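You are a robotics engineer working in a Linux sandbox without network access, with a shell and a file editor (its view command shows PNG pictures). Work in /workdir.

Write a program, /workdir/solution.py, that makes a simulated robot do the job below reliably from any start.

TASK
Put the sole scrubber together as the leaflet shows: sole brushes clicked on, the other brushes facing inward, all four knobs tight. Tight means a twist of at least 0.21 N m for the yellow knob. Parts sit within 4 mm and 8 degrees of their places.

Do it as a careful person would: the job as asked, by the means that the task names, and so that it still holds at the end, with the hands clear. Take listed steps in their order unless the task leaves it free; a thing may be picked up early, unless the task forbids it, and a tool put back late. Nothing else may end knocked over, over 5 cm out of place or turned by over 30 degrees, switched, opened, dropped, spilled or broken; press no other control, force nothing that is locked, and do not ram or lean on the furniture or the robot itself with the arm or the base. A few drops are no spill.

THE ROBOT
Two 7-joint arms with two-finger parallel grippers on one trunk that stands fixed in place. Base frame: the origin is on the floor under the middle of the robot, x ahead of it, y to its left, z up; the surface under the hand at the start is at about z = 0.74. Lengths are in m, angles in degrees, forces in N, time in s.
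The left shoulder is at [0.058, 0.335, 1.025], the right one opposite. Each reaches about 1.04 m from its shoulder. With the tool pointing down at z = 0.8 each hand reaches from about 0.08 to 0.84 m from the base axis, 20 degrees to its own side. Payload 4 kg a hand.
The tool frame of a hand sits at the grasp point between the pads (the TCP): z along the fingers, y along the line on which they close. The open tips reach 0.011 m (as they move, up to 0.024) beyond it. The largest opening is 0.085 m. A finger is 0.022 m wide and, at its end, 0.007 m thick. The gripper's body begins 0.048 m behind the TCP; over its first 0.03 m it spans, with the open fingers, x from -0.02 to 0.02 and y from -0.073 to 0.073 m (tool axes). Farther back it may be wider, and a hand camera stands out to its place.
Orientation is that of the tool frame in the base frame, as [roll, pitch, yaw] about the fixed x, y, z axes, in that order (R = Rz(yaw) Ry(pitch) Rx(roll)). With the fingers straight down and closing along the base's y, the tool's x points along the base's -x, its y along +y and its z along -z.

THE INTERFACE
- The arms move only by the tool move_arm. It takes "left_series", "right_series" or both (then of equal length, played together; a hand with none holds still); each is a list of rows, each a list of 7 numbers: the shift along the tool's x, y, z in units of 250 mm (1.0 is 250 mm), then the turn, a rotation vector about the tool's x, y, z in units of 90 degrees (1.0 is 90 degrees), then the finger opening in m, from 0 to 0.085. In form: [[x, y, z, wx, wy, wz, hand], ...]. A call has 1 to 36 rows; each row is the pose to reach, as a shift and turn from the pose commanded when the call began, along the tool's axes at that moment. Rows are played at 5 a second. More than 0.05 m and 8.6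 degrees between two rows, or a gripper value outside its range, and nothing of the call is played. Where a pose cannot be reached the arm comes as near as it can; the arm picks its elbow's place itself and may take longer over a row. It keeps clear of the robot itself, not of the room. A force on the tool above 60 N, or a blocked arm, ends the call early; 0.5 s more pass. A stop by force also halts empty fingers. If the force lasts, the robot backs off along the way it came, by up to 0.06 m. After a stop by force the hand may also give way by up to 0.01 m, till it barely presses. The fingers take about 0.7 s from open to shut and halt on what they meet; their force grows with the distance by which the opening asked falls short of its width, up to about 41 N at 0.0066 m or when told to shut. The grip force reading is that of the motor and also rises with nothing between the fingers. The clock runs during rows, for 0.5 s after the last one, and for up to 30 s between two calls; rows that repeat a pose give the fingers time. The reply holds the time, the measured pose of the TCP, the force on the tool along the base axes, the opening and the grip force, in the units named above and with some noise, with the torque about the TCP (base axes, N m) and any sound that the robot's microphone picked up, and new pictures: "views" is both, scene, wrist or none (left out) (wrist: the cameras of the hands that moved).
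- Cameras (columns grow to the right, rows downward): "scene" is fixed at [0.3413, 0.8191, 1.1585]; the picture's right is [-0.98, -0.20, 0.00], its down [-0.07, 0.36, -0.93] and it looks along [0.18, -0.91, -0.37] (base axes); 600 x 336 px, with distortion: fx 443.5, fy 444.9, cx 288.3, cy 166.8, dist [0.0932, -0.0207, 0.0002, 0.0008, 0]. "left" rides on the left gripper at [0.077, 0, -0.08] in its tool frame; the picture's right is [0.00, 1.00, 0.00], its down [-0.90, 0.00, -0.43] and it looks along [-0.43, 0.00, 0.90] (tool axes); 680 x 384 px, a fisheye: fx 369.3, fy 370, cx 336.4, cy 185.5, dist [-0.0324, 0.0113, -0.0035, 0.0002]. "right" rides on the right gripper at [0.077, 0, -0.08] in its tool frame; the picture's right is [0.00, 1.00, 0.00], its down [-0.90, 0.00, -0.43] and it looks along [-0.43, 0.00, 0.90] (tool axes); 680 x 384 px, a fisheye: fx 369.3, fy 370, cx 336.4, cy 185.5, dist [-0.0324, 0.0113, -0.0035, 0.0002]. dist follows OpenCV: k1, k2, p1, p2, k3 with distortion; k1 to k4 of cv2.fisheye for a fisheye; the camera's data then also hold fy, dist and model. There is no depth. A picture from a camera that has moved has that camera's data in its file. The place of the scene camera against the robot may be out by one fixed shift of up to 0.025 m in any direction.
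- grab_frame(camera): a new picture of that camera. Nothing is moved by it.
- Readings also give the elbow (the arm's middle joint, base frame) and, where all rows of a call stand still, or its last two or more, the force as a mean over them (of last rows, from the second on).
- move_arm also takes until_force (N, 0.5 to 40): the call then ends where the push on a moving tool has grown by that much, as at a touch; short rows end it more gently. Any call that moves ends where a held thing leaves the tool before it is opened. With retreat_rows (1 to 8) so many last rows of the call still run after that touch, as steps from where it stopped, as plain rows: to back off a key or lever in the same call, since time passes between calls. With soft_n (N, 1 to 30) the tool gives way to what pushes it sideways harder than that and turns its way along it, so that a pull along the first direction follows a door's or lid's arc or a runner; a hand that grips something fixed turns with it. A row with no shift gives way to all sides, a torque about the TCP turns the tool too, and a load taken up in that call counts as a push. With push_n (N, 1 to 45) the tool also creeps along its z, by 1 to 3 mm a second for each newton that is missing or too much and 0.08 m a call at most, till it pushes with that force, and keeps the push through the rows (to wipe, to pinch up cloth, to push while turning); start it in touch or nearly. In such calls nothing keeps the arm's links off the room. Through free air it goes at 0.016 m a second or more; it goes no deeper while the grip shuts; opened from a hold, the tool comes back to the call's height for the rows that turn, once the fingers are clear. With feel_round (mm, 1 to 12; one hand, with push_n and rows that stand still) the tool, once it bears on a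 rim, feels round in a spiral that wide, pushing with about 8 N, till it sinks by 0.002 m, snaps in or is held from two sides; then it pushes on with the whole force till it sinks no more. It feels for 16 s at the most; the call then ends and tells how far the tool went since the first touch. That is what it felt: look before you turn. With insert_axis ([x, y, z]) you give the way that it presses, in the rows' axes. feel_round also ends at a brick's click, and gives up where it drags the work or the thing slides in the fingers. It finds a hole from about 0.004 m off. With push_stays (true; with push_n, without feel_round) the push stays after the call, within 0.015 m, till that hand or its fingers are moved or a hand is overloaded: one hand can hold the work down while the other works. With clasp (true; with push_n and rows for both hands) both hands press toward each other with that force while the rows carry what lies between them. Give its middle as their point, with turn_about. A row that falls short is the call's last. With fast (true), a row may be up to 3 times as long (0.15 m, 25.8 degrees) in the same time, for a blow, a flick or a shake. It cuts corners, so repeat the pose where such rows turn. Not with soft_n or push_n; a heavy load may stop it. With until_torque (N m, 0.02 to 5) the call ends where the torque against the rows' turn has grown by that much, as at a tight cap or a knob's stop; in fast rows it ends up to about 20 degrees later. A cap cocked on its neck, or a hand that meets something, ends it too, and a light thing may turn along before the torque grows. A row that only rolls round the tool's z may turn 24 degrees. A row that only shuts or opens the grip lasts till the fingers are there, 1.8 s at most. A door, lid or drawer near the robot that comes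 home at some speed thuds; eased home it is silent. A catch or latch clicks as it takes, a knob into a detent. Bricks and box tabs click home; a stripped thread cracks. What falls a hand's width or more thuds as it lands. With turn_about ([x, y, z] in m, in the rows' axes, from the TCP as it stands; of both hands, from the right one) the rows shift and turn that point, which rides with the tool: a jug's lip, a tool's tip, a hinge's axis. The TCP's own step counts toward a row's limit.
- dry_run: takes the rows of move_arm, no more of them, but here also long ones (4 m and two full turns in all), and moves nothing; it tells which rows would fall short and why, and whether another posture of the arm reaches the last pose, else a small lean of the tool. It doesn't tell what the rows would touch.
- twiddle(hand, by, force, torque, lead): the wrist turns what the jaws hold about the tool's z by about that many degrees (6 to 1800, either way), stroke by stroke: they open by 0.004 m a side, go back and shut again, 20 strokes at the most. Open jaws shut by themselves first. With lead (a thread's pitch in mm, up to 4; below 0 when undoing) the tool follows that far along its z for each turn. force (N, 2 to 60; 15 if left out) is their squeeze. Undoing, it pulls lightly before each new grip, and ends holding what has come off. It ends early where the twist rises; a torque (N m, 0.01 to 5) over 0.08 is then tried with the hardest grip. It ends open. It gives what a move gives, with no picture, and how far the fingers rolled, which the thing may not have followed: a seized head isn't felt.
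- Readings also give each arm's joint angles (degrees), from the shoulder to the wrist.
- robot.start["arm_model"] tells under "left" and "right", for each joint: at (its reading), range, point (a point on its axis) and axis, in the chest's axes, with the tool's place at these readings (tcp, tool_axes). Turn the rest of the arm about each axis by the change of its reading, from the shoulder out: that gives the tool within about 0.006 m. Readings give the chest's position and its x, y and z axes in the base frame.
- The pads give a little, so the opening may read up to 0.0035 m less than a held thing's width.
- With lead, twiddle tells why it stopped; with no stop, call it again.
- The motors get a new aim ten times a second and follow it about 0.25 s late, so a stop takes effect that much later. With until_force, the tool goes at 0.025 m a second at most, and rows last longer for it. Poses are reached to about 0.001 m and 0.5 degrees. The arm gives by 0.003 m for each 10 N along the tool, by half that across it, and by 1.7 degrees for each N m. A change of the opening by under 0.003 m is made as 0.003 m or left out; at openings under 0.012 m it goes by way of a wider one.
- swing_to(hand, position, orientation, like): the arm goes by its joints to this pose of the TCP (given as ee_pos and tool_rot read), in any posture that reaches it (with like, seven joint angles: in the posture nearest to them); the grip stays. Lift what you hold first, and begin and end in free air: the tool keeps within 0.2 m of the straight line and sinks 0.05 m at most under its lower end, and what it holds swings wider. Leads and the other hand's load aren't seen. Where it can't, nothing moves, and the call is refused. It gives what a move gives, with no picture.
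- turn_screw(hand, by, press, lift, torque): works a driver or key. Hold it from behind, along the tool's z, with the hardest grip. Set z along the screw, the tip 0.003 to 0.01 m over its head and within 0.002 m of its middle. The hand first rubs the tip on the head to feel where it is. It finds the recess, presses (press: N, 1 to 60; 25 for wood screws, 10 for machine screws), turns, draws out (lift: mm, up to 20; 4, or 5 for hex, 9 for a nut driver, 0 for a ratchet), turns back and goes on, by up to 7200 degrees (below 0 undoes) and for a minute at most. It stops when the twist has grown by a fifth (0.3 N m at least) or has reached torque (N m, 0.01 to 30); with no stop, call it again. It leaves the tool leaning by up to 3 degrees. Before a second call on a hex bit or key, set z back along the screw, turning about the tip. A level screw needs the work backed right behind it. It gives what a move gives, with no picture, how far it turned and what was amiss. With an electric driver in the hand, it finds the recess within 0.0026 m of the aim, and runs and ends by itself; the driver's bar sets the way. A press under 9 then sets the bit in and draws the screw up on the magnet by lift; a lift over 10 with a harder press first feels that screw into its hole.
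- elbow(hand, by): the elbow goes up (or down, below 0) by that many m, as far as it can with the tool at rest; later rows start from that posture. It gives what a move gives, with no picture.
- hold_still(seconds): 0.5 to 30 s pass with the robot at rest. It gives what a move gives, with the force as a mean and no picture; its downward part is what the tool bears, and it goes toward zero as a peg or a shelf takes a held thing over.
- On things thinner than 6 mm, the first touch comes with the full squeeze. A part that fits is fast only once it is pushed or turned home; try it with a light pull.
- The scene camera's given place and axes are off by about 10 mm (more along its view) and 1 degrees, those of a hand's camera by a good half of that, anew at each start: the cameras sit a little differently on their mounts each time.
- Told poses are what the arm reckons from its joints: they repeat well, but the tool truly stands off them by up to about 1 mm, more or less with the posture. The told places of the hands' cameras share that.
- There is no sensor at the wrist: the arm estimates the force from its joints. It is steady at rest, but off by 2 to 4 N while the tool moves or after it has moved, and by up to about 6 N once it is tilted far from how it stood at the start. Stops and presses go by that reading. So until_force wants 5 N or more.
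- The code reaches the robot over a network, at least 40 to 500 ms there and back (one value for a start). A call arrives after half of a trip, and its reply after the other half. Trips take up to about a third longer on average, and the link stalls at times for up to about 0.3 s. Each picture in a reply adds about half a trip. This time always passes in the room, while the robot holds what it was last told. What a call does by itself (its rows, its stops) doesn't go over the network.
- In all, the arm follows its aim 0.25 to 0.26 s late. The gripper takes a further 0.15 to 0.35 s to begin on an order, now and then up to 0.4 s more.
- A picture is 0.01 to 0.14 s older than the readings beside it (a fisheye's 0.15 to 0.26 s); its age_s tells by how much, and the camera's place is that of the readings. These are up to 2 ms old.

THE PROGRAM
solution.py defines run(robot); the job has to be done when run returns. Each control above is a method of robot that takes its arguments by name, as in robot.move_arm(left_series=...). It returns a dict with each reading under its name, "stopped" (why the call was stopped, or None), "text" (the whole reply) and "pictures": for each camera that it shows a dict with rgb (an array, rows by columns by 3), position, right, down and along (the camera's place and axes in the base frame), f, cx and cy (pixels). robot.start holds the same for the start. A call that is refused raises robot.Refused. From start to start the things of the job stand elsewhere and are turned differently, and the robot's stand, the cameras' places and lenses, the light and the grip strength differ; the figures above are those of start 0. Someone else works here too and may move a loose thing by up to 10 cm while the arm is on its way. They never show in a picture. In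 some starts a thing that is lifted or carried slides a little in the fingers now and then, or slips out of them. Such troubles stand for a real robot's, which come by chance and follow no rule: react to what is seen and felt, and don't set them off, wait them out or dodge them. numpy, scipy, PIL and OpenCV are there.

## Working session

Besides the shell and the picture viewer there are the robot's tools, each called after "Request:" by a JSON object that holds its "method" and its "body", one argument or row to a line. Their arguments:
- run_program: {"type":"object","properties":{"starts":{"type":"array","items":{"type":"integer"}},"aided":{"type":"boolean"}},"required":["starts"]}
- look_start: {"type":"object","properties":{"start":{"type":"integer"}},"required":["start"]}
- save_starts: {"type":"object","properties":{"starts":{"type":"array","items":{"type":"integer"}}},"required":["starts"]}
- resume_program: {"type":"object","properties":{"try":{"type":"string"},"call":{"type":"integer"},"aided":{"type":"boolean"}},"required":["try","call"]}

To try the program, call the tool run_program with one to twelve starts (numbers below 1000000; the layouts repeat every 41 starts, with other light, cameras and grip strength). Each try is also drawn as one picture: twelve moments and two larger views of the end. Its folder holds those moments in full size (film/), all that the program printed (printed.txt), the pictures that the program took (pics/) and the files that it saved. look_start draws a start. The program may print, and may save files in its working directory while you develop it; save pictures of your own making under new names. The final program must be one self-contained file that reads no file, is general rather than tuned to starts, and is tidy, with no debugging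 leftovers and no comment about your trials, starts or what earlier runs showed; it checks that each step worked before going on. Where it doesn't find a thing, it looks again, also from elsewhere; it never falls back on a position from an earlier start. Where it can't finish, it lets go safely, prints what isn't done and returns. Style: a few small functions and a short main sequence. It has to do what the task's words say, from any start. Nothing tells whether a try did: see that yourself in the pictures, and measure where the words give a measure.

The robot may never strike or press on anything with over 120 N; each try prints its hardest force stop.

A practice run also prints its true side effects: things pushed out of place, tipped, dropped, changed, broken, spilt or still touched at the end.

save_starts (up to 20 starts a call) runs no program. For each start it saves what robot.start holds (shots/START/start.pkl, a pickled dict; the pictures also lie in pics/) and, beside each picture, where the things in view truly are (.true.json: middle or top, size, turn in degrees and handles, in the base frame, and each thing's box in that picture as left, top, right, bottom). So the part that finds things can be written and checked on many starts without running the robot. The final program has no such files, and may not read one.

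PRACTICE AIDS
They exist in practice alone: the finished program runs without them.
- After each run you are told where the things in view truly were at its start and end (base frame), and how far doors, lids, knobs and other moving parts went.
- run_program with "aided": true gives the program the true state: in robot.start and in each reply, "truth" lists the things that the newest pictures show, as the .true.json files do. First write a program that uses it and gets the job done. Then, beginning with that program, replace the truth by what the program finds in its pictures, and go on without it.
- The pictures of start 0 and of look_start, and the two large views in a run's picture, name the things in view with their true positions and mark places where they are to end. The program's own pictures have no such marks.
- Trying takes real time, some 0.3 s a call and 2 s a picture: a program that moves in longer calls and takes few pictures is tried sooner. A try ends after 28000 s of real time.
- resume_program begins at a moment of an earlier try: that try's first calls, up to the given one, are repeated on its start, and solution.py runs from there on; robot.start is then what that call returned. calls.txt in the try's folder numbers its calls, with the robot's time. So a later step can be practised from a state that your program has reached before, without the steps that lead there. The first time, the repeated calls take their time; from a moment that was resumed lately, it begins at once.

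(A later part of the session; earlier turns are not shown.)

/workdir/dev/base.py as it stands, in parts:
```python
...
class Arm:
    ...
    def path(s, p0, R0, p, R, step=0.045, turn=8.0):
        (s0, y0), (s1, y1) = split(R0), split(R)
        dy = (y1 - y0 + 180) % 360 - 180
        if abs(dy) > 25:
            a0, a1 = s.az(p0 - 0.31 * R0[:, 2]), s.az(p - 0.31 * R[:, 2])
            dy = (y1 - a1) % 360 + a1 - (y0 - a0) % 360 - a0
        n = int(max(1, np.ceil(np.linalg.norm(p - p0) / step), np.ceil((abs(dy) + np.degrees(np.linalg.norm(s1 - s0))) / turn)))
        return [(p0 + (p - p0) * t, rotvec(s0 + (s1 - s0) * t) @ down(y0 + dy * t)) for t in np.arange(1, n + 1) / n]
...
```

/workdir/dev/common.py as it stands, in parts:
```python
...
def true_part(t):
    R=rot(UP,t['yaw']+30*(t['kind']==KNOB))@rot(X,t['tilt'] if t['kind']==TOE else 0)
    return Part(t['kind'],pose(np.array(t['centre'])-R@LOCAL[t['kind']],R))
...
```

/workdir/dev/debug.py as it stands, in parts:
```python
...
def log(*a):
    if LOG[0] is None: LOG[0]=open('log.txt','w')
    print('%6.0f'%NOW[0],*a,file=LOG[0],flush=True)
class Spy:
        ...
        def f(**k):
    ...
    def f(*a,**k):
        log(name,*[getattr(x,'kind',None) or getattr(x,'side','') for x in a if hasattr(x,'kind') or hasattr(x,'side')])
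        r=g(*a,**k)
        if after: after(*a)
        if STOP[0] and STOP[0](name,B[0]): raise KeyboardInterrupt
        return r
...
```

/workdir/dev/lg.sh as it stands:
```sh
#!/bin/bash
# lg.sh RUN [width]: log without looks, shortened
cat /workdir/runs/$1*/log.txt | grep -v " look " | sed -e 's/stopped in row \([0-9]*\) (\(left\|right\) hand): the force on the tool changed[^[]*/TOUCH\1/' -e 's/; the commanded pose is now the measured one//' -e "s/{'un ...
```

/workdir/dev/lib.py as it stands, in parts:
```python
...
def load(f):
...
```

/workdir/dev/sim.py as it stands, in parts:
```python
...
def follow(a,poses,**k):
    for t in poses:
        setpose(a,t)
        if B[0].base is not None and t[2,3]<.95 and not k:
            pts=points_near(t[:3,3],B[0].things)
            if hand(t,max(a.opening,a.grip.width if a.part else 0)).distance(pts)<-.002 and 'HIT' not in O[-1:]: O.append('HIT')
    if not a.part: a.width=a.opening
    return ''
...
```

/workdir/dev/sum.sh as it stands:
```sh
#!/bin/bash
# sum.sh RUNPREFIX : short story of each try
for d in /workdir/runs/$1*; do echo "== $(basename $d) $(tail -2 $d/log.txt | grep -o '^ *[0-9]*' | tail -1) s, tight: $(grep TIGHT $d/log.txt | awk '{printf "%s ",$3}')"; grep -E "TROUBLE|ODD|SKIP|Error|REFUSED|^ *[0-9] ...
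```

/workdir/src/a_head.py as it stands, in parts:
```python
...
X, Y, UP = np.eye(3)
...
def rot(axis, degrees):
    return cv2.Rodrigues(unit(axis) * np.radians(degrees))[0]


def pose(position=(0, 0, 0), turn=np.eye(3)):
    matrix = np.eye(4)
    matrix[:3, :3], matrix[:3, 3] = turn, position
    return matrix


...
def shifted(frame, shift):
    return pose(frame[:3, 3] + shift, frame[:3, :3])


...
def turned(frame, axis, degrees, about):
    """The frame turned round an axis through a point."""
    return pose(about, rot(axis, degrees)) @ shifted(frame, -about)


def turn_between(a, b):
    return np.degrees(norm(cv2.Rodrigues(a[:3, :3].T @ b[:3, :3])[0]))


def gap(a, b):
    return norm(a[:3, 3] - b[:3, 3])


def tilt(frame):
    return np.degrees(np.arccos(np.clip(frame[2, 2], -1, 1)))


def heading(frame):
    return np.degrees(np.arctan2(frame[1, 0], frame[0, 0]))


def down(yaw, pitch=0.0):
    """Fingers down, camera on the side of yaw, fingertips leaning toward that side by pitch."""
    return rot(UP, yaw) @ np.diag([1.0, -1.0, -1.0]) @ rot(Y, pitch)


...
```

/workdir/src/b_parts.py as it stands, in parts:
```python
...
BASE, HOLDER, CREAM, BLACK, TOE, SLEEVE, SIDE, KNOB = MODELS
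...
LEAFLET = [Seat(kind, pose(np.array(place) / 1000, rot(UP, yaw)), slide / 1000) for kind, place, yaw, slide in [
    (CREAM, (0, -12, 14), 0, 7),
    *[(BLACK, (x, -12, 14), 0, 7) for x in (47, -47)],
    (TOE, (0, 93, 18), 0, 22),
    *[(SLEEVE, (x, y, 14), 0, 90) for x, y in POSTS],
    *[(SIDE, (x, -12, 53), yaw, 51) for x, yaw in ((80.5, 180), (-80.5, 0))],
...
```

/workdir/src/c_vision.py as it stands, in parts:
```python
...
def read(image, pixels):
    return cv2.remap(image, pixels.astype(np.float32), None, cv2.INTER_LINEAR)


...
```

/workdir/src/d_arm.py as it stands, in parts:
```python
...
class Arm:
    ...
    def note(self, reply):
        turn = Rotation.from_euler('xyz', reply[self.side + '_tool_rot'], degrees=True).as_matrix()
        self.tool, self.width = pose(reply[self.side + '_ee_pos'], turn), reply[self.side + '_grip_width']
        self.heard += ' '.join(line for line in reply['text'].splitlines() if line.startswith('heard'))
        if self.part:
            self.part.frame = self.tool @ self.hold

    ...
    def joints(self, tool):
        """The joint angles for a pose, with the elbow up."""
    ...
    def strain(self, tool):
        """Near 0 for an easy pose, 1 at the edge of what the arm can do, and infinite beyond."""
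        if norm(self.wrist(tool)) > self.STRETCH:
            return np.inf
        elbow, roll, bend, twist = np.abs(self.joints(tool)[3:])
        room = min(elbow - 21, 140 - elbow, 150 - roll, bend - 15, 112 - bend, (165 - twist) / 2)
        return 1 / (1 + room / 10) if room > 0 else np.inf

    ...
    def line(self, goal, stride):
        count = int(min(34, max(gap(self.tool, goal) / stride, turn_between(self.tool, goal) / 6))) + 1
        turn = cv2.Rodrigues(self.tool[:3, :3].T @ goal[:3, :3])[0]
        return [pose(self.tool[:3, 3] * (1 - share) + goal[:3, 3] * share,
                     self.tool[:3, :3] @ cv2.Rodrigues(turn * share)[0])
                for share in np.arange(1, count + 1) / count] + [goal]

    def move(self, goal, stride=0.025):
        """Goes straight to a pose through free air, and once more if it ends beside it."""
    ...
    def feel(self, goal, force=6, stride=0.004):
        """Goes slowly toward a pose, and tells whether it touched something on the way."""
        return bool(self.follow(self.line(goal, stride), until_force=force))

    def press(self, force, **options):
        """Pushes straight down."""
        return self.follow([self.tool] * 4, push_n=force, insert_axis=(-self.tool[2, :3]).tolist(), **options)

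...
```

```bash
cd /workdir && python3 - <<'E'
import pickle
s=pickle.load(open('shots/0/start.pkl','rb')) if __import__('os').path.exists('shots/0/start.pkl') else None
if s:
    m=s['arm_model']
    for side in ('left',):
        print(m[side])
E
grep -h "SLID\|slide_on" runs/0{2,3}*/log.txt | grep -c "slide_on"; grep -h "feel_round" runs/0{24,28,29,30,31}*/log.txt | cut -c1-330 | head -40
```

```text
{'at': [-24.38, 38.35, -73.44, 80.54, 36.54, 87.46, 133.19], 'range': [[-175.0, 175.0], [-126.0, 126.0], [-175.0, 175.0], [2.0, 145.0], [-175.0, 175.0], [-117.0, 117.0], [-175.0, 175.0]], 'point': [[0.06, 0.33, -0.1284], [0.0578, 0.3349, 0.0], [0.1741, 0.3946, 0.165], [0.2893, 0.4449, 0.3337], [0.4283, 0.2895, 0.328], [0.5006, 0.2122, 0.3232], [0.5003, 0.2123, 0.1558]], 'axis': [[0.0, 0.0, -1.0], [-0.4128, 0.9108, 0.0], [0.5652, 0.2562, 0.7842], [0.567, 0.5699, -0.5948], [0.684, -0.7281, -0.0456], [0.7288, 0.6847, 0.0], [-0.0009, 0.001, -1.0]], 'slides': [False, False, False, False, False, False, False], 'tcp': [0.5002, 0.2124, 0.0137], 'tool_axes': [[-1.0, -0.0004, 0.0009], [-0.0004, 1.0, 0.001], [-0.0009, 0.001, -1.0]]}
88
   185    #75 move_ l {'push_n': 30, 'feel_round': 5} [0.5743, 0.0326, 0.7799] [180, 1, -68] w 0.028 F [-1, 1, 2] stopped in row 4 (left hand): it sank and bears again, or is held from two sides; the commanded pose is now th ['the left tool went since the first touch: [-0.0005, 0.0017, -0.0072]', 'heard: snap']
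   372    #150 move_ l {'push_n': 30, 'feel_round': 5} [0.5311, 0.0145, 0.7801] [180, 0, -67] w 0.028 F [0, 2, 0] stopped in row 4 (left hand): it sank and bears again, or is held from two sides; the commanded pose is now th ['the left tool went since the first touch: [-0.0001, 0.0012, -0.0064]', 'heard: snap']
   654    #292 move_ r {'push_n': 8, 'feel_round': 5} [0.5025, 0.0008, 0.8253] [180, 1, -68] w 0.05 F [1, 0, 0] stopped in row 4 (right hand): it sank and bears again, or is held from two sides; the commanded pose is now t ['the right tool went since the first touch: [0.0008, 0.0008, -0.0401]']
   811    #375 move_ l {'push_n': 8, 'feel_round': 5} [0.6415, 0.1163, 0.8687] [-180, 0, -68] w 0.0288 F [-2, 1, 0] stopped in row 4 (left hand): it sank and bears again, or is held from two sides; the commanded pose is now th ['the left tool went since the first touch: [-0.0009, 0.0005, -0.0027]']
   192    #71 move_ l {'push_n': 30, 'feel_round': 5} [0.6328, -0.0208, 0.7834] [180, -10, -5] w 0.0281 F [2, -4, 4]  ['the left tool went since the first touch: [0.001, 0.0004, -0.0001]']
   207    #76 move_ l {'push_n': 30, 'feel_round': 5} [0.6326, -0.0207, 0.7823] [179, -10, -4] w 0.0281 F [2, -1, 3] stopped in row 4 (left hand): it sank and bears again, or is held from two sides; the commanded pose is now th ['the left tool went since the first touch: [0.0008, 0.0, -0.0013]', 'heard: snap']
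   493    #194 move_ l {'push_n': 30, 'feel_round': 5} [0.6268, -0.0677, 0.782] [180, -10, -4] w 0.0281 F [0, 0, 1] stopped in row 4 (left hand): it sank and bears again, or is held from two sides; the commanded pose is now th ['the left tool went since the first touch: [-0.0007, 0.0004, -0.006]', 'heard: snap']
   541    #216 move_ r {'push_n': 8, 'feel_round': 5} [0.7256, -0.0343, 0.8377] [179, -32, 87] w 0.0319 F [-2, 3, 4] stopped in row 4 (right hand): it sank and bears again, or is held from two sides; the commanded pose is now t ['the right tool went since the first touch: [-0.0019, -0.0023, -0.0014]']
   763    #317 move_ r {'push_n': 8, 'feel_round': 5} [0.6275, -0.0991, 0.8252] [179, 3, -4] w 0.0502 F [-2, 0, 1] stopped in row 4 (right hand): it sank and bears again, or is held from two sides; the commanded pose is now t ['the right tool went since the first touch: [0.0003, 0.0012, -0.0393]']
   847    #356 move_ l {'push_n': 8, 'feel_round': 5} [0.6399, 0.0583, 0.8263] [-179, -1, -4] w 0.0502 F [0, -1, 1] stopped in row 4 (left hand): it sank and bears again, or is held from two sides; the commanded pose is now th ['the left tool went since the first touch: [-0.0016, 0.0003, -0.0511]']
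   952    #399 move_ l {'push_n': 8, 'feel_round': 5} [0.5878, 0.0769, 0.869] [180, 0, -5] w 0.0285 F [-2, -5, 8]  ['the left tool went since the first touch: [-0.0002, 0.0001, -0.0006]']
   133    #43 move_ l {'push_n': 30, 'feel_round': 5} [0.6288, -0.0852, 0.7812] [180, -11, 3] w 0.0279 F [1, 1, 2] stopped in row 4 (left hand): it sank and bears again, or is held from two sides; the commanded pose is now th ['the left tool went since the first touch: [-0.0001, 0.0007, -0.0012]', 'heard: snap']
   267    #95 move_ l {'push_n': 30, 'feel_round': 5} [0.6255, -0.0386, 0.7805] [180, 0, -176] w 0.0279 F [0, -1, 1] stopped in row 4 (left hand): it sank and bears again, or is held from two sides; the commanded pose is now th ['the left tool went since the first touch: [-0.0012, -0.0001, -0.0066]', 'heard: snap']
   310    #115 move_ l {'push_n': 30, 'feel_round': 5} [0.6306, -0.1325, 0.7816] [-180, -11, 3] w 0.0279 F [2, 1, 2] stopped in row 4 (left hand): it sank and bears again, or is held from two sides; the commanded pose is now th ['the left tool went since the first touch: [-0.0005, 0.0004, -0.0012]', 'heard: snap']
   507    #217 move_ r {'push_n': 8, 'feel_round': 5} [0.6862, -0.1765, 0.8069] [-180, 0, -87] w 0.0207 F [0, -1, 1]  ['the right tool went since the first touch: [-0.0015, -0.0006, -0.0795]']
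   594    #259 move_ r {'push_n': 8, 'feel_round': 5} [0.6346, -0.1648, 0.8248] [180, 3, 4] w 0.05 F [-1, 1, -1] stopped in row 4 (right hand): it sank and bears again, or is held from two sides; the commanded pose is now t ['the right tool went since the first touch: [0.0001, 0.0006, -0.04]']
   622    #279 move_ r {'push_n': 8, 'feel_round': 5} [0.6247, -0.0055, 0.865] [-179, -1, 3] w 0.05 F [1, 0, 1] stopped in row 4 (right hand): it sank and bears again, or is held from two sides; the commanded pose is now t ['the right tool went since the first touch: [0.0017, 0.0002, -0.0111]']
   629    #281 move_ r {'push_n': 8, 'feel_round': 5} [0.6262, -0.005, 0.8252] [-180, -1, 4] w 0.05 F [-1, 0, 2] stopped in row 4 (right hand): it sank and bears again, or is held from two sides; the commanded pose is now t ['the right tool went since the first touch: [0.0015, 0.0006, -0.0398]']
   712    #323 move_ r {'push_n': 8, 'feel_round': 5} [0.5825, -0.1822, 0.8694] [180, 0, 3] w 0.0283 F [0, 0, 3] stopped in row 4 (right hand): it sank and bears again, or is held from two sides; the commanded pose is now t ['the right tool went since the first touch: [-0.0005, 0.0007, -0.0024]']
   247    #92 move_ l {'push_n': 30, 'feel_round': 5} [0.6179, 0.0642, 0.7848] [180, -11, 3] w 0.0281 F [2, -2, 4]  ['the left tool went since the first touch: [-0.0004, 0.0001, -0.0002]']
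   262    #98 move_ l {'push_n': 30, 'feel_round': 5} [0.6183, 0.0639, 0.7838] [-180, -10, 4] w 0.0281 F [1, -2, -1] stopped in row 4 (left hand): it sank and bears again, or is held from two sides; the commanded pose is now th ['the left tool went since the first touch: [0.0008, -0.0004, -0.0012]', 'heard: snap']
   308    #118 move_ l {'push_n': 30, 'feel_round': 5} [0.6214, 0.0175, 0.7827] [180, -11, 4] w 0.0281 F [1, -2, 3]  ['the left tool went since the first touch: [0.0006, 0.0004, -0.0003]']
   332    #124 move_ l {'push_n': 30, 'feel_round': 5} [0.6223, 0.0171, 0.7826] [-180, -11, 4] w 0.0281 F [1, -5, 5]  ['the left tool went since the first touch: [0.001, 0.0001, -0.0001]']
   354    #130 move_ l {'push_n': 30, 'feel_round': 5} [0.6225, 0.0174, 0.7823] [180, -11, 4] w 0.0281 F [0, -1, 3]  ['the left tool went since the first touch: [0.0005, 0.0001, -0.0003]']
   497    #184 move_ l {'push_n': 30, 'feel_round': 5} [0.6223, 0.0171, 0.7806] [180, -1, 3] w 0.0281 F [2, -2, 0] stopped in row 4 (left hand): it sank and bears again, or is held from two sides; the commanded pose is now th ['the left tool went since the first touch: [-0.0008, -0.0002, -0.0012]', 'heard: snap']
   529    #204 move_ l {'push_n': 30, 'feel_round': 5} [0.6164, 0.1111, 0.7798] [-180, 0, 4] w 0.0281 F [0, -1, 1] stopped in row 4 (left hand): it sank and bears again, or is held from two sides; the commanded pose is now th ['the left tool went since the first touch: [-0.001, -0.0003, -0.0064]', 'heard: snap']
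   608    #245 move_ r {'push_n': 8, 'feel_round': 5} [0.7192, 0.0291, 0.8399] [179, 40, -87] w 0.0319 F [-2, 2, 3] stopped in row 4 (right hand): it sank and bears again, or is held from two sides; the commanded pose is now t ['the right tool went since the first touch: [0.001, 0.0012, -0.0217]']
   663    #267 move_ l {'push_n': 8, 'feel_round': 5} [0.5619, 0.1552, 0.7991] [-179, 0, -86] w 0.0199 F [1, -1, 2] stopped in row 4 (left hand): it sank and bears again, or is held from two sides; the commanded pose is now th ['the left tool went since the first touch: [-0.001, -0.0005, 0.0]']
   142    #43 move_ l {'push_n': 30, 'feel_round': 5} [0.566, -0.0093, 0.7807] [180, 0, 5] w 0.0279 F [1, -2, -2] stopped in row 4 (left hand): it sank and bears again, or is held from two sides; the commanded pose is now th ['the left tool went since the first touch: [-0.0005, 0.0005, -0.0011]', 'heard: snap']
   183    #63 move_ l {'push_n': 30, 'feel_round': 5} [0.5702, -0.0559, 0.7857] [-180, -10, -175] w 0.0279 F [-3, -2, 0] stopped in row 4 (left hand): it sank and bears again, or is held from two sides; the commanded pose is now th ['the left tool went since the first touch: [-0.0013, 0.0, -0.0073]', 'heard: snap']
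   238    #83 move_ l {'push_n': 30, 'feel_round': 5} [0.5724, 0.0389, 0.7829] [179, -10, 4] w 0.0279 F [-11, -10, 9]  ['the left tool went since the first touch: [0.0008, -0.0001, -0.0003]']
   261    #89 move_ l {'push_n': 30, 'feel_round': 5} [0.573, 0.0397, 0.7825] [179, -10, 4] w 0.0279 F [-6, -12, 7]  ['the left tool went since the first touch: [0.0011, 0.0013, -0.0005]']
   277    #95 move_ l {'push_n': 30, 'feel_round': 5} [0.5725, 0.0388, 0.7815] [180, -10, 5] w 0.0279 F [1, 1, -1] stopped in row 4 (left hand): it sank and bears again, or is held from two sides; the commanded pose is now th ['the left tool went since the first touch: [0.0004, 0.0002, -0.001]', 'heard: snap']
   366    #136 move_ l {'push_n': 8, 'feel_round': 5} [0.6548, 0.0408, 0.8405] [178, 42, 93] w 0.032 F [-1, 0, 1] stopped in row 4 (left hand): it sank and bears again, or is held from two sides; the commanded pose is now th ['the left tool went since the first touch: [-0.0029, 0.0026, -0.0143]']
   686    #268 move_ r {'push_n': 8, 'feel_round': 5} [0.5594, 0.0699, 0.8259] [-180, 0, 5] w 0.05 F [2, 0, 1] stopped in row 4 (right hand): it sank and bears again, or is held from two sides; the commanded pose is now t ['the right tool went since the first touch: [-0.0019, -0.0019, -0.0509]']
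   918    #357 move_ l {'push_n': 8, 'feel_round': 5} [0.6088, 0.089, 0.8724] [180, 0, 5] w 0.0286 F [-5, 4, 12]  ['the left tool went since the first touch: [-0.0001, -0.0001, -0.0004]']
   943    #363 move_ l {'push_n': 8, 'feel_round': 5} [0.6085, 0.0891, 0.8718] [180, -1, 5] w 0.0286 F [11, -10, 4]  ['the left tool went since the first touch: [-0.0003, 0.0002, -0.0004]']
   997    #384 move_ r {'push_n': 8, 'feel_round': 5} [0.5066, 0.0804, 0.8694] [180, 0, 5] w 0.0286 F [1, 0, 1] stopped in row 4 (right hand): it sank and bears again, or is held from two sides; the commanded pose is now t ['the right tool went since the first touch: [-0.0007, -0.0011, -0.0028]']
   154    #58 move_ l {'push_n': 30, 'feel_round': 5} [0.6445, -0.0366, 0.7802] [180, -1, 2] w 0.0281 F [1, 0, 1] stopped in row 4 (left hand): it sank and bears again, or is held from two sides; the commanded pose is now th ['the left tool went since the first touch: [-0.0006, 0.0005, -0.0012]', 'heard: snap']
   588    #317 move_ r {'push_n': 30, 'feel_round': 5} [0.6587, -0.083, 0.7817] [180, 10, 2] w 0.0281 F [0, 0, 0] stopped in row 4 (right hand): it sank and bears again, or is held from two sides; the commanded pose is now t ['the right tool went since the first touch: [-0.0004, -0.0002, -0.0056]', 'heard: snap']
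```

```bash
cd /workdir && cat dev/x.sh dev/e_knob.py; echo ------; cat dev/e_drop.py; ls -la runs/031_start15 | head; dev/lg.sh 031_start6 200 | grep -A40 -m1 "pick sleeve" | tail -5; dev/sum.sh 031_start6
```

```text
#!/bin/bash
# x.sh FILE : solution.py = sources + dev wrappers + experiment (which defines exp(robot))
cd /workdir
cat src/[a-y]_*.py dev/common.py dev/debug.py > solution.py
cat $1 >> solution.py
echo "_run=exp" >> solution.py
python3 -m py_compile solution.py
def tr(arm,name,near):
    p=arm.robot.grab_frame(camera=arm.side); T=[t for t in p['truth'] if name in t['name'] and 'leaflet' not in t['name']]
    return min(T,key=lambda t:norm(np.array(t['centre'])-near))
def exp(robot):
    PICS.clear()
    arm=Arm(robot,'left'); arm.opening=0.019
    base=true_part(dict(tr(arm,'base',arm.tool[:3,3]),kind=BASE))
    post=min((carry(base.frame,np.array([x,y,104])/1000) for x,y in POSTS),key=lambda p:norm(p-arm.tool[:3,3]))
    def show():
        k=tr(arm,'knob',arm.tool[:3,3]); log('knob-post',np.round((k['centre']-post)*1000,1),k['tilt'],k['yaw'],tr(arm,'base',post)['centre'])
    k=tr(arm,'knob',arm.tool[:3,3]); off=np.array(k['centre'])-arm.tool[:3,3]
    top=pose(np.r_[(post-off)[:2],.880],arm.tool[:3,:3])
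    for d in [(0,3),(-3,-2)]:
        g=shifted(top,np.r_[d,0]/1000); log('OFFSET',d)
        arm.move(g)
        arm.feel(shifted(g,-UP*.018)); show()
        log(arm.press(8,feel_round=4)); show()
        c=arm.tool
        for v in (X,-X):
            arm.follow(arm.line(shifted(c,v*.004),0.001),until_force=6)
        show()
        if d[0]==0:
            log(arm.press(8,feel_round=4)); show()
            arm.follow(arm.line(shifted(c,UP*.012),0.001),until_force=6)
    for i in range(8):
        s=arm.call('twiddle',hand='left',by=360,force=15,torque=.45,lead=1.25); show()
        if s: break
------
def exp(robot):
    bench=Bench(robot); take_stock(bench)
    rng=np.random.default_rng(int(abs(bench.base.middle[1])*1e5))
    for kind in (SLEEVE,KNOB,KNOB,SIDE,CREAM,BLACK,TOE,SLEEVE):
        try:
            parts=[p for p in bench.loose if p.kind==kind and not getattr(p,'gone',0)]
            rng.shuffle(parts)
            for part in parts:
                way=cheapest(pick_ways(bench.arms,part,bench.things))
                if way: break
            if not way: continue
            part.gone=1; arm=way.arm; home=part.middle
            pick(bench,part,way)
            for i in range(20):
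                axis=X if kind in (SIDE,CREAM,BLACK) else rng.normal(size=3)*(1,1,0)
                if kind in (SIDE,CREAM,BLACK): axis=arm.tool[:3,0]
                g=turned(arm.tool,axis,rng.uniform(35,75)*rng.choice([-1,1]),arm.part.middle)
                g=shifted(g,home-arm.part.middle+UP*.14)
                if arm.strain(g)<1 and hand(g,.085).corners[:,2].min()>.85: arm.move(g); break
            arm.part=None; arm.fingers(WIDEST); part.frame=way.frame
            arm.rise()
        except Trouble as t:
            for arm in bench.arms: arm.part=None; arm.fingers(WIDEST); arm.rise()
    log('MESS')
    for stations in SURVEYS:
        for arm in bench.arms:
            arm.spread(WIDEST)
            for x,y,z,yaw,pitch in stations: bench.send(arm,pose((x,y*arm.sign,z),down(yaw*arm.sign,pitch)))
    log(*['\n ODD %s %s yaw %s tilt %s size %s'%(t['name'],t['centre'],t['yaw'],t['tilt'],t['size']) for t in alltruth() if t['tilt']>8])
total 2028
drwxr-xr-x  4 agent agent    4096 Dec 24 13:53 .
drwxr-xr-x 62 agent agent    4096 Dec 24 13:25 ..
-rw-r--r--  1 agent agent    9263 Jan  1  1970 calls.txt
drwxr-xr-x  2 agent agent    4096 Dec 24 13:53 film
-rw-r--r--  1 agent agent 1515783 Jan  1  1970 film.png
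-rw-r--r--  1 agent agent   50299 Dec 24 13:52 log.txt
drwxr-xr-x  2 agent agent    4096 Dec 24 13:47 pics
-rw-r--r--  1 agent agent  392672 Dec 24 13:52 pics.pkl
-rw-r--r--  1 agent agent      26 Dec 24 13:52 printed.txt
 450 CHECK sleeve moved 0.4 -0.1,-0.6,0.5 y0 t0 m1.00/12 
 451 #205 l [0.4557, 0.0384, 0.8244] [-180, 0, -90] w 0.0304 F [0, 0, 1] 
 454 #206 l uf6 [0.4552, 0.0387, 0.7853] [-180, 0, -90] w 0.0304 F [2, -2, 0] 
 455 #207 l [0.4554, 0.0386, 0.7855] [180, 0, -90] w 0.02 F [3, -2, -2] 
 457 #208 l [0.4557, 0.0391, 0.9026] [180, 0, -90] w 0.02 F [0, -1, -2] 
== 031_start6   1270 s, tight: 
 103 CHECK cream sole brush moved 0.0 0.5,-0.1,0.5 y0 t-1 m0.20/51 AGAINST
 120 CHECK black sole brush moved 0.0 -60.7,-8.2,0.0 y0 t0 m0.01/99 AGAINST
 120 TROUBLE the black sole brush is not where it was
 314 relocate knob base
 498 #231 swing r [0.6632, -0.1202, 0.9778] [180, 0, -77] w 0.0085 F [-2, -1, -1] stopped (right hand): the held thing l
 498 TROUBLE the sleeve slipped out of the fingers
 790 TROUBLE the sleeve does not go into its place
 948 TROUBLE the fingers did not close on the sleeve as they should
 1248 TROUBLE the sleeve does not go into its place
```

```bash
cd /workdir && cat > dev/e_side.py <<'E'
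def tr(arm,name,near):
    p=arm.robot.grab_frame(camera=arm.side); T=[t for t in p['truth'] if name in t['name'] and 'leaflet' not in t['name']]
    return min(T,key=lambda t:norm(np.array(t['centre'])-near))
def exp(robot):
    arm=Arm(robot,'right'); arm.opening=0.038
    base=true_part(dict(tr(arm,'base',arm.tool[:3,3]),kind=BASE))
    def brush(): return true_part(dict(tr(arm,'side brush',arm.tool[:3,3]),kind=SIDE))
    b=brush(); seat=min((base.frame@s.frame for s in LEAFLET if s.kind==SIDE),key=lambda f:gap(f,b.frame))
    goal=seat@inv(b.frame)@arm.tool
    goal=pose(goal[:3,3],down(heading(goal)))
    log('GOAL',goal[:3,3],heading(goal))
    def rel():
        t=tr(arm,'side brush',arm.tool[:3,3]); f=inv(seat)@true_part(dict(t,kind=SIDE)).frame
        return (f[:3,3]*1000).round(1).tolist(),'yaw %.1f tilt %s'%(heading(f),t['tilt'])
    for d in [(0,0,0),(1,0,0),(0,1,0),(-1,0,0),(0,-1,0),(2,0,0),(0,2,0),(-2,0,0),(0,-2,0),(3,0,0),(0,3,0),(-3,0,0),(0,-3,0),(0,0,1),(0,0,-1),(0,0,2),(0,0,-2),(1,0,1),(-1,0,1),(2,0,1)]:
        g=turned(shifted(goal,seat[:3,:3]@np.array([d[0],d[1],0])/1000),UP,d[2],goal[:3,3])
        arm.move(shifted(g,UP*.055),0.002); r0=rel()
        t=arm.feel(shifted(g,UP*.044),5,0.001)
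        log('PECK',d,'TOUCH' if t else 'in',r0,rel())
        arm.move(shifted(arm.tool,UP*(goal[2,3]+.055-arm.tool[2,3])),0.003)
E
dev/x.sh dev/e_side.py; cat runs/031_start15/calls.txt | sed -n 277,281p
```

```text
277 516.7 s move_arm
278 516.8 s grab_frame
279 518.0 s move_arm
280 519.6 s move_arm
281 528.4 s move_arm
```

Request:
{"method": "resume_program", "body": {
  "try": "031_start15",
  "call": 279,
  "aided": true
}}

```text
start 15: the program ran to its end; ended at 624 s after 102 calls; force stops 0; side effects: sc side0 is still touched; picture: runs/032_start15/film.png
truly, at the start (base frame, m): scrubber base middle [0.668, -0.073, 0.792], turned -100.0 degrees; red toe brush middle [0.494, 0.242, 0.756], turned -90.0 degrees; blue side brush middle [0.658, -0.248, 0.76], turned -93.0 degrees; blue side brush middle [0.728, -0.392, 0.76], turned 25.0 degrees; spacer sleeve middle [0.594, 0.241, 0.759], turned -101.0 degrees; spacer sleeve middle [0.46, 0.056, 0.759], turned 127.0 degrees; spacer sleeve middle [0.455, -0.304, 0.759], turned 43.0 degrees; spacer sleeve middle [0.469, -0.355, 0.759], turned -73.0 degrees; black sole brush middle [0.677, 0.107, 0.758], turned -90.0 degrees; cream sole brush middle [0.699, 0.214, 0.758], turned -87.0 degrees; black sole brush middle [0.724, 0.162, 0.758], turned -86.0 degrees; yellow knob middle [0.475, -0.117, 0.75], turned 180.0 degrees; yellow knob middle [0.418, 0.218, 0.75], turned -55.0 degrees; yellow knob middle [0.502, -0.237, 0.75], turned 149.0 degrees; yellow knob middle [0.452, 0.001, 0.75], turned -135.0 degrees; red tape gun middle [0.597, 0.374, 0.769], turned 10.0 degrees
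truly, at the end (base frame, m): scrubber base middle [0.623, -0.055, 0.792], turned -102.0 degrees; red toe brush middle [0.701, -0.073, 0.8], turned -102.0 degrees; blue side brush middle [0.628, 0.023, 0.868], turned -101.0 degrees; blue side brush middle [0.594, -0.13, 0.813], turned 78.0 degrees; spacer sleeve middle [0.682, 0.029, 0.773], turned -174.0 degrees; spacer sleeve middle [0.581, 0.05, 0.773], turned 114.0 degrees; spacer sleeve middle [0.642, -0.155, 0.773], turned -1.0 degrees; spacer sleeve middle [0.54, -0.132, 0.773], turned 94.0 degrees; black sole brush middle [0.601, -0.098, 0.772], turned -102.0 degrees; cream sole brush middle [0.611, -0.052, 0.772], turned -103.0 degrees; black sole brush middle [0.621, -0.006, 0.772], turned -102.0 degrees; yellow knob middle [0.475, -0.117, 0.75], turned 180.0 degrees; yellow knob middle [0.418, 0.218, 0.75], turned -55.0 degrees; yellow knob middle [0.502, -0.237, 0.75], turned 149.0 degrees; yellow knob middle [0.452, 0.001, 0.75], turned -135.0 degrees; sole scrubber leaflet middle [0.929, -0.088, 0.873], turned -95.0 degrees
truly, parts that move: brown carton right bottom flap turns from 90 (shut) to 0 (open) degrees: -0 at the start, -0 to -0 on the way, -0 at the end
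```

```bash
cd /workdir && grep "PECK\|GOAL" runs/032_start15/log.txt | cut -c1-200
```

```text
     0 GOAL [0.6265 0.0257 0.826 ] -12.2
   523 PECK (0, 0, 0) in ([0.0, 1.0, 55.0], 'yaw -0.0 tilt 1') ([0.0, 1.0, 44.0], 'yaw -0.0 tilt 1')
   529 PECK (1, 0, 0) in ([1.2, 0.3, 56.0], 'yaw -0.0 tilt 1') ([1.2, 0.3, 43.0], 'yaw -0.0 tilt 1')
   534 PECK (0, 1, 0) in ([0.0, 1.0, 55.0], 'yaw -0.0 tilt 1') ([0.0, 1.0, 45.0], 'yaw -0.0 tilt 1')
   540 PECK (-1, 0, 0) in ([-1.0, 0.8, 55.0], 'yaw -0.0 tilt 1') ([-0.7, -0.2, 44.0], 'yaw -0.0 tilt 0')
   546 PECK (0, -1, 0) in ([0.4, -0.9, 56.0], 'yaw -0.0 tilt 1') ([0.2, 0.0, 44.0], 'yaw -0.0 tilt 1')
   552 PECK (2, 0, 0) TOUCH ([2.2, 0.5, 55.0], 'yaw -0.0 tilt 1') ([2.0, 1.4, 51.0], 'yaw -0.0 tilt 1')
   556 PECK (0, 2, 0) TOUCH ([0.8, 2.2, 55.0], 'yaw -0.0 tilt 0') ([0.6, 3.2, 51.0], 'yaw -0.0 tilt 1')
   561 PECK (-2, 0, 0) TOUCH ([-1.9, 0.6, 56.0], 'yaw -0.0 tilt 0') ([-1.9, 0.6, 51.0], 'yaw -0.0 tilt 1')
   567 PECK (0, -2, 0) in ([-0.5, -1.1, 56.0], 'yaw -0.0 tilt 1') ([1.4, -0.7, 44.0], 'yaw -0.0 tilt 0')
   572 PECK (3, 0, 0) TOUCH ([4.4, -0.1, 55.0], 'yaw -1.0 tilt 1') ([3.2, 0.7, 51.0], 'yaw -0.0 tilt 1')
   577 PECK (0, 3, 0) TOUCH ([-0.6, 4.0, 55.0], 'yaw -0.0 tilt 0') ([0.4, 4.2, 51.0], 'yaw -0.0 tilt 1')
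   582 PECK (-3, 0, 0) TOUCH ([-2.9, 0.4, 56.0], 'yaw -1.0 tilt 1') ([-2.9, 0.4, 51.0], 'yaw -0.0 tilt 0')
   587 PECK (0, -3, 0) TOUCH ([-0.3, -2.1, 56.0], 'yaw -0.0 tilt 0') ([0.6, -1.9, 51.0], 'yaw -0.0 tilt 0')
   593 PECK (0, 0, 1) in ([0.0, 1.0, 55.0], 'yaw 1.0 tilt 0') ([0.2, 0.0, 44.0], 'yaw 1.0 tilt 1')
   598 PECK (0, 0, -1) in ([1.2, 0.3, 55.0], 'yaw -1.0 tilt 1') ([0.0, 1.0, 44.0], 'yaw -1.0 tilt 1')
   603 PECK (0, 0, 2) TOUCH ([0.0, 1.0, 55.0], 'yaw 2.0 tilt 0') ([0.2, 0.0, 51.0], 'yaw 2.0 tilt 0')
   608 PECK (0, 0, -2) TOUCH ([-1.0, 0.8, 55.0], 'yaw -2.0 tilt 1') ([0.0, 1.0, 50.0], 'yaw -2.0 tilt 0')
   612 PECK (1, 0, 1) TOUCH ([1.2, 0.3, 54.0], 'yaw 1.0 tilt 0') ([1.0, 1.2, 51.0], 'yaw 1.0 tilt 1')
   618 PECK (-1, 0, 1) TOUCH ([-1.0, 0.8, 55.0], 'yaw 1.0 tilt 0') ([-1.0, 0.8, 50.0], 'yaw 1.0 tilt 1')
   622 PECK (2, 0, 1) TOUCH ([3.0, 1.7, 55.0], 'yaw 1.0 tilt 0') ([2.2, 0.5, 51.0], 'yaw 1.0 tilt 1')
```

```bash
cd /workdir && python3 - <<'E'
s=open('dev/e_side.py').read()
i=s.index("    for d in")
s=s[:i]+'''    for d in [(2,0,0),(0,2.5,0),(-2.5,0,0),(0,-3,0),(1,0,1),(-1,0,1),(2,1,1),(-2,-1,-1),(0,0,2),(1.5,1.5,-1),(3,0,0),(1.5,-1.5,1),(-1.5,2,-1),(1,0,-1.5),(-2,2,0),(2,2,0)]:
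        b=brush(); goal=seat@inv(b.frame)@arm.tool
        g=turned(shifted(goal,seat[:3,:3]@np.array([d[0],d[1],0])/1000),UP,d[2],goal[:3,3]) if 0 else turned(shifted(goal0,seat[:3,:3]@np.array([d[0],d[1],0])/1000),UP,d[2],goal0[:3,3])
        arm.move(shifted(g,UP*.055),0.002); r0=rel()
        t=arm.feel(shifted(g,UP*.044),5,0.001)
        if t:
            t0=NOW[0]; s=arm.press(8,feel_round=3); log('ROUND',d,r0,rel(),'%.0fs'%(NOW[0]-t0),((arm.tool-g)[:3,3]*1000).round(1),'turn %.1f'%turn_between(arm.tool,g),s[30:70])
        else: log('PECK',d,'in',r0,rel())
        arm.move(shifted(arm.tool,UP*(goal0[2,3]+.057-arm.tool[2,3])),0.005)
'''
s=s.replace("log('GOAL'","goal0=goal; log('GOAL'")
open('dev/e_side2.py','w').write(s)
E
dev/x.sh dev/e_side2.py
```

```text
(no output)
```

Request:
{"method": "resume_program", "body": {
  "try": "031_start15",
  "call": 279,
  "aided": true
}}

```text
start 15: the program ran to its end; ended at 721 s after 111 calls; force stops 0; side effects: sc side0 is still touched; picture: runs/033_start15/film.png
truly, at the start (base frame, m): scrubber base middle [0.668, -0.073, 0.792], turned -100.0 degrees; red toe brush middle [0.494, 0.242, 0.756], turned -90.0 degrees; blue side brush middle [0.658, -0.248, 0.76], turned -93.0 degrees; blue side brush middle [0.728, -0.392, 0.76], turned 25.0 degrees; spacer sleeve middle [0.594, 0.241, 0.759], turned -101.0 degrees; spacer sleeve middle [0.46, 0.056, 0.759], turned 127.0 degrees; spacer sleeve middle [0.455, -0.304, 0.759], turned 43.0 degrees; spacer sleeve middle [0.469, -0.355, 0.759], turned -73.0 degrees; black sole brush middle [0.677, 0.107, 0.758], turned -90.0 degrees; cream sole brush middle [0.699, 0.214, 0.758], turned -87.0 degrees; black sole brush middle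 [0.724, 0.162, 0.758], turned -86.0 degrees; yellow knob middle [0.475, -0.117, 0.75], turned 180.0 degrees; yellow knob middle [0.418, 0.218, 0.75], turned -55.0 degrees; yellow knob middle [0.502, -0.237, 0.75], turned 149.0 degrees; yellow knob middle [0.452, 0.001, 0.75], turned -135.0 degrees; red tape gun middle [0.597, 0.374, 0.769], turned 10.0 degrees
truly, at the end (base frame, m): scrubber base middle [0.623, -0.055, 0.792], turned -102.0 degrees; red toe brush middle [0.701, -0.073, 0.8], turned -102.0 degrees; blue side brush middle [0.628, 0.026, 0.872], turned -102.0 degrees; blue side brush middle [0.594, -0.13, 0.813], turned 78.0 degrees; spacer sleeve middle [0.682, 0.029, 0.773], turned -174.0 degrees; spacer sleeve middle [0.581, 0.05, 0.773], turned 115.0 degrees; spacer sleeve middle [0.642, -0.155, 0.773], turned -1.0 degrees; spacer sleeve middle [0.54, -0.132, 0.773], turned 94.0 degrees; black sole brush middle [0.601, -0.098, 0.772], turned -102.0 degrees; cream sole brush middle [0.611, -0.052, 0.772], turned -103.0 degrees; black sole brush middle [0.621, -0.006, 0.772], turned -102.0 degrees; yellow knob middle [0.475, -0.117, 0.75], turned 180.0 degrees; yellow knob middle [0.418, 0.218, 0.75], turned -55.0 degrees; yellow knob middle [0.502, -0.237, 0.75], turned 149.0 degrees; yellow knob middle [0.452, 0.001, 0.75], turned -135.0 degrees; sole scrubber leaflet middle [0.929, -0.088, 0.873], turned -95.0 degrees
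```

```bash
cd /workdir && grep "PECK\|GOAL\|ROUND\|TROUBLE" runs/033_start15/log.txt | cut -c1-220
```

```text
     0 GOAL [0.6265 0.0257 0.826 ] -12.2
   523 PECK (2, 0, 0) in ([3.2, 0.7, 55.0], 'yaw -0.0 tilt 0') ([1.2, 0.3, 44.0], 'yaw -0.0 tilt 1')
   533 ROUND (0, 2.5, 0) ([-0.4, 3.0, 56.0], 'yaw -0.0 tilt 1') ([-0.5, -1.1, 40.0], 'yaw -0.0 tilt 0') 5s [-3.4  1.5 39.6] turn 0.4  it sank and bears again, or is held fro
   545 ROUND (-2.5, 0, 0) ([-1.7, -0.4, 55.0], 'yaw -0.0 tilt 0') ([1.4, -0.7, 40.0], 'yaw -0.0 tilt 1') 7s [-2.2 -3.5 39.4] turn 0.8  it sank and bears again, or is held fro
   552 PECK (0, -3, 0) in ([-0.1, -3.1, 56.0], 'yaw -0.0 tilt 1') ([1.4, -0.7, 44.0], 'yaw -0.0 tilt 0')
   557 PECK (1, 0, 1) in ([1.0, 1.2, 56.0], 'yaw 1.0 tilt 0') ([0.2, 0.0, 45.0], 'yaw 1.0 tilt 1')
   568 ROUND (-1, 0, 1) ([-0.7, -0.2, 56.0], 'yaw 1.0 tilt 0') ([1.4, -0.7, 40.0], 'yaw -0.0 tilt 1') 5s [-1.4 -1.7 39.3] turn 1.3  it sank and bears again, or is held fro
   581 ROUND (2, 1, 1) ([2.0, 1.4, 55.0], 'yaw 1.0 tilt 1') ([0.2, 0.0, 45.0], 'yaw 1.0 tilt 2') 8s [-1.3  2.7 44. ] turn 0.7  it sank and bears again, or is held fro
   595 ROUND (-2, -1, -1) ([-0.7, -0.2, 55.0], 'yaw -1.0 tilt 2') ([0.4, -0.9, 39.0], 'yaw -1.0 tilt 1') 8s [-1.2 -1.8 38.1] turn 1.6  it sank and bears again, or is held fro
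   607 ROUND (0, 0, 2) ([0.2, 0.0, 56.0], 'yaw 2.0 tilt 2') ([-0.5, -1.1, 40.0], 'yaw -1.0 tilt 0') 7s [-1.3  1.4 38.7] turn 2.2  it sank and bears again, or is held fro
   622 ROUND (1.5, 1.5, -1) ([1.8, 2.4, 56.0], 'yaw -1.0 tilt 0') ([0.2, 0.0, -0.0], 'yaw -1.0 tilt 0') 9s [-1.8  1.8 -1.3] turn 0.6  it sank and bears again, or is held fro
   637 ROUND (3, 0, 0) ([3.2, 0.7, 56.0], 'yaw -0.0 tilt 0') ([1.0, 1.2, -0.0], 'yaw -0.0 tilt 1') 8s [ 1.1  2.2 -1.5] turn 0.5  it sank and bears again, or is held fro
   660 ROUND (1.5, -1.5, 1) ([1.4, -0.7, 56.0], 'yaw 1.0 tilt 0') ([0.0, 1.0, -0.0], 'yaw -0.0 tilt 1') 15s [ 1.5  1.2 -1.8] turn 1.6  it sank and bears again, or is held fro
   673 ROUND (-1.5, 2, -1) ([-1.4, 2.8, 57.0], 'yaw -1.0 tilt 1') ([-1.0, 0.8, 35.0], 'yaw -0.0 tilt 5') 6s [-0.7 -0.4 33.5] turn 4.4  it sank and bears again, or is held fro
   688 ROUND (1, 0, -1.5) ([1.2, 0.3, 57.0], 'yaw -2.0 tilt 1') ([0.0, 1.0, -0.0], 'yaw -1.0 tilt 0') 10s [ 0.6  0.8 -2. ] turn 0.6  it sank and bears again, or is held fro
   703 ROUND (-2, 2, 0) ([-2.3, 2.6, 57.0], 'yaw -0.0 tilt 0') ([0.0, 1.0, -0.0], 'yaw -0.0 tilt 0') 7s [-1.4 -1.6 -2.3] turn 0.4  it sank and bears again, or is held fro
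   717 ROUND (2, 2, 0) ([2.7, 2.6, 56.0], 'yaw -0.0 tilt 0') ([0.2, 0.0, -0.0], 'yaw -0.0 tilt 0') 7s [-1.7  2.3 -2. ] turn 0.4  it sank and bears again, or is held fro
```

```bash
cd /workdir && cat > dev/e_swing.py <<'E'
def exp(robot):
    arm=Arm(robot,'left'); arm.opening=0.02
    log('J',robot.start['left_joint angles'],arm.joints(arm.tool).round(0), robot.start['left_elbow'])
    start=arm.tool.copy()
    show=pose((0.58,0.03,0.99),rot(X,-22)@down(0)); easy=pose((0.52,0.2,1.06),down(0))
    log('Jshow',arm.joints(show).round(0),'Jeasy',arm.joints(easy).round(0))
    z=arm.tool[:3,2]; up=pose(arm.tool[:3,3],rot(np.cross(z,-UP),180-tilt(arm.tool))@arm.tool[:3,:3])
    log('Jup',arm.joints(up).round(0),arm.strain(up),heading(up))
    def tryit(name,t,like=True):
        a=Rotation.from_matrix(t[:3,:3]).as_euler('xyz',degrees=True).tolist()
        try:
            r=robot.swing_to(hand='left',position=t[:3,3].tolist(),orientation=a,**({'like':arm.joints(t).tolist()} if like else {}))
            arm.note(r); log('OK',name,r['left_joint angles'],r['text'][:0]); return True
        except robot.Refused as e: log('NO',name,str(e)); return False
    for name,t,l in (('show',show,True),('easy',easy,True),('up',up,True),('up+',shifted(up,UP*.06),True),('easy nolike',easy,False),('show nolike',show,False)):
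        if tryit(name,t,l):
            tryit('then show',show); tryit('back',start)
    r=arm.follow(arm.line(shifted(up,UP*.03),0.025)); log('rows',r,gap(arm.tool,up),turn_between(arm.tool,up))
    tryit('then show',show)
E
dev/x.sh dev/e_swing.py
```

```text
(no output)
```

Request:
{"method": "resume_program", "body": {
  "try": "031_start23",
  "call": 158,
  "aided": true
}}

```text
start 23: the program ran to its end; ended at 373 s after 8 calls; force stops 0; side effects: sc toe is still touched; picture: runs/034_start23/film.png
truly, at the start (base frame, m): scrubber base middle [0.681, -0.072, 0.792], turned -88.0 degrees; red toe brush middle [0.588, 0.211, 0.77], turned 112.0 degrees; blue side brush middle [0.779, -0.238, 0.76], turned -84.0 degrees; blue side brush middle [0.817, -0.369, 0.76], turned -164.0 degrees; spacer sleeve middle [0.598, 0.085, 0.759], turned -122.0 degrees; spacer sleeve middle [0.829, -0.044, 0.759], turned 63.0 degrees; spacer sleeve middle [0.476, 0.109, 0.759], turned 135.0 degrees; spacer sleeve middle [0.667, -0.223, 0.759], turned -171.0 degrees; black sole brush middle [0.732, 0.103, 0.758], turned -95.0 degrees; cream sole brush middle [0.709, 0.253, 0.758], turned -89.0 degrees; black sole brush middle [0.749, 0.187, 0.758], turned -86.0 degrees; yellow knob middle [0.527, 0.111, 0.75], turned -60.0 degrees; yellow knob middle [0.501, 0.197, 0.75], turned -61.0 degrees; yellow knob middle [0.514, 0.017, 0.75], turned 85.0 degrees; yellow knob middle [0.512, -0.205, 0.75], turned 88.0 degrees; lace spool middle [0.635, -0.54, 0.752], turned 90.0 degrees
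truly, at the end (base frame, m): scrubber base middle [0.648, -0.056, 0.792], turned -93.0 degrees; red toe brush middle [0.608, 0.234, 0.976], turned 120.0 degrees; blue side brush middle [0.779, -0.238, 0.76], turned -84.0 degrees; blue side brush middle [0.817, -0.369, 0.76], turned -164.0 degrees; spacer sleeve middle [0.598, 0.085, 0.759], turned -122.0 degrees; spacer sleeve middle [0.477, 0.0, 0.759], turned 124.0 degrees; spacer sleeve middle [0.476, 0.109, 0.759], turned 135.0 degrees; spacer sleeve middle [0.667, -0.223, 0.759], turned -171.0 degrees; black sole brush middle [0.634, -0.102, 0.772], turned -93.0 degrees; cream sole brush middle [0.636, -0.055, 0.772], turned -93.0 degrees; black sole brush middle [0.638, -0.009, 0.772], turned -93.0 degrees; yellow knob middle [0.527, 0.111, 0.75], turned -60.0 degrees; yellow knob middle [0.501, 0.197, 0.75], turned -61.0 degrees; yellow knob middle [0.597, -0.261, 0.75], turned -29.0 degrees; yellow knob middle [0.512, -0.205, 0.75], turned 88.0 degrees; red tape gun middle [0.647, 0.374, 0.769], turned 10.0 degrees
truly, parts that move: brown carton right bottom flap turns from 90 (shut) to 0 (open) degrees: -0 at the start, -0 to -0 on the way, -0 at the end
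```

```bash
cd /workdir && cat runs/034_start23/log.txt | cut -c1-220
```

```text
     0 J [161.1, -69.4, 122.6, 28.7, -168.9, -117.5, -136.6] [ -6.  64.   0.  27. -35. 121.  57.] [0.436, 0.4431, 1.1778]
     0 Jshow [ 20.  37.   0.  69. -22.  68. -13.] Jeasy [ 16.  24.   0.  74.   0.  82. -16.]
     0 Jup [10. 36.  0. 67. -0. 77. 51.] 0.22357770423365925 -60.18002259517512
     0 REFUSED swing_to it found no way there; nothing moved
     0 NO show it found no way there; nothing moved
     0 REFUSED swing_to it found no way there; nothing moved
     0 NO easy it found no way there; nothing moved
     0 REFUSED swing_to it found no way there; nothing moved
     0 NO up it found no way there; nothing moved
     0 REFUSED swing_to it found no way there; nothing moved
     0 NO up+ it found no way there; nothing moved
     0 REFUSED swing_to it found no way there; nothing moved
     0 NO easy nolike it found no way there; nothing moved
     0 REFUSED swing_to it found no way there; nothing moved
     0 NO show nolike it found no way there; nothing moved
   372    #7 move_ l  [0.603, 0.243, 1.0185] [180, 0, -60] w 0.032 F [1, 0, -1]  
   372 rows  0.030202648890453307 0.2538433163529695
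   372 REFUSED swing_to it found no way there; nothing moved
   372 NO then show it found no way there; nothing moved
```

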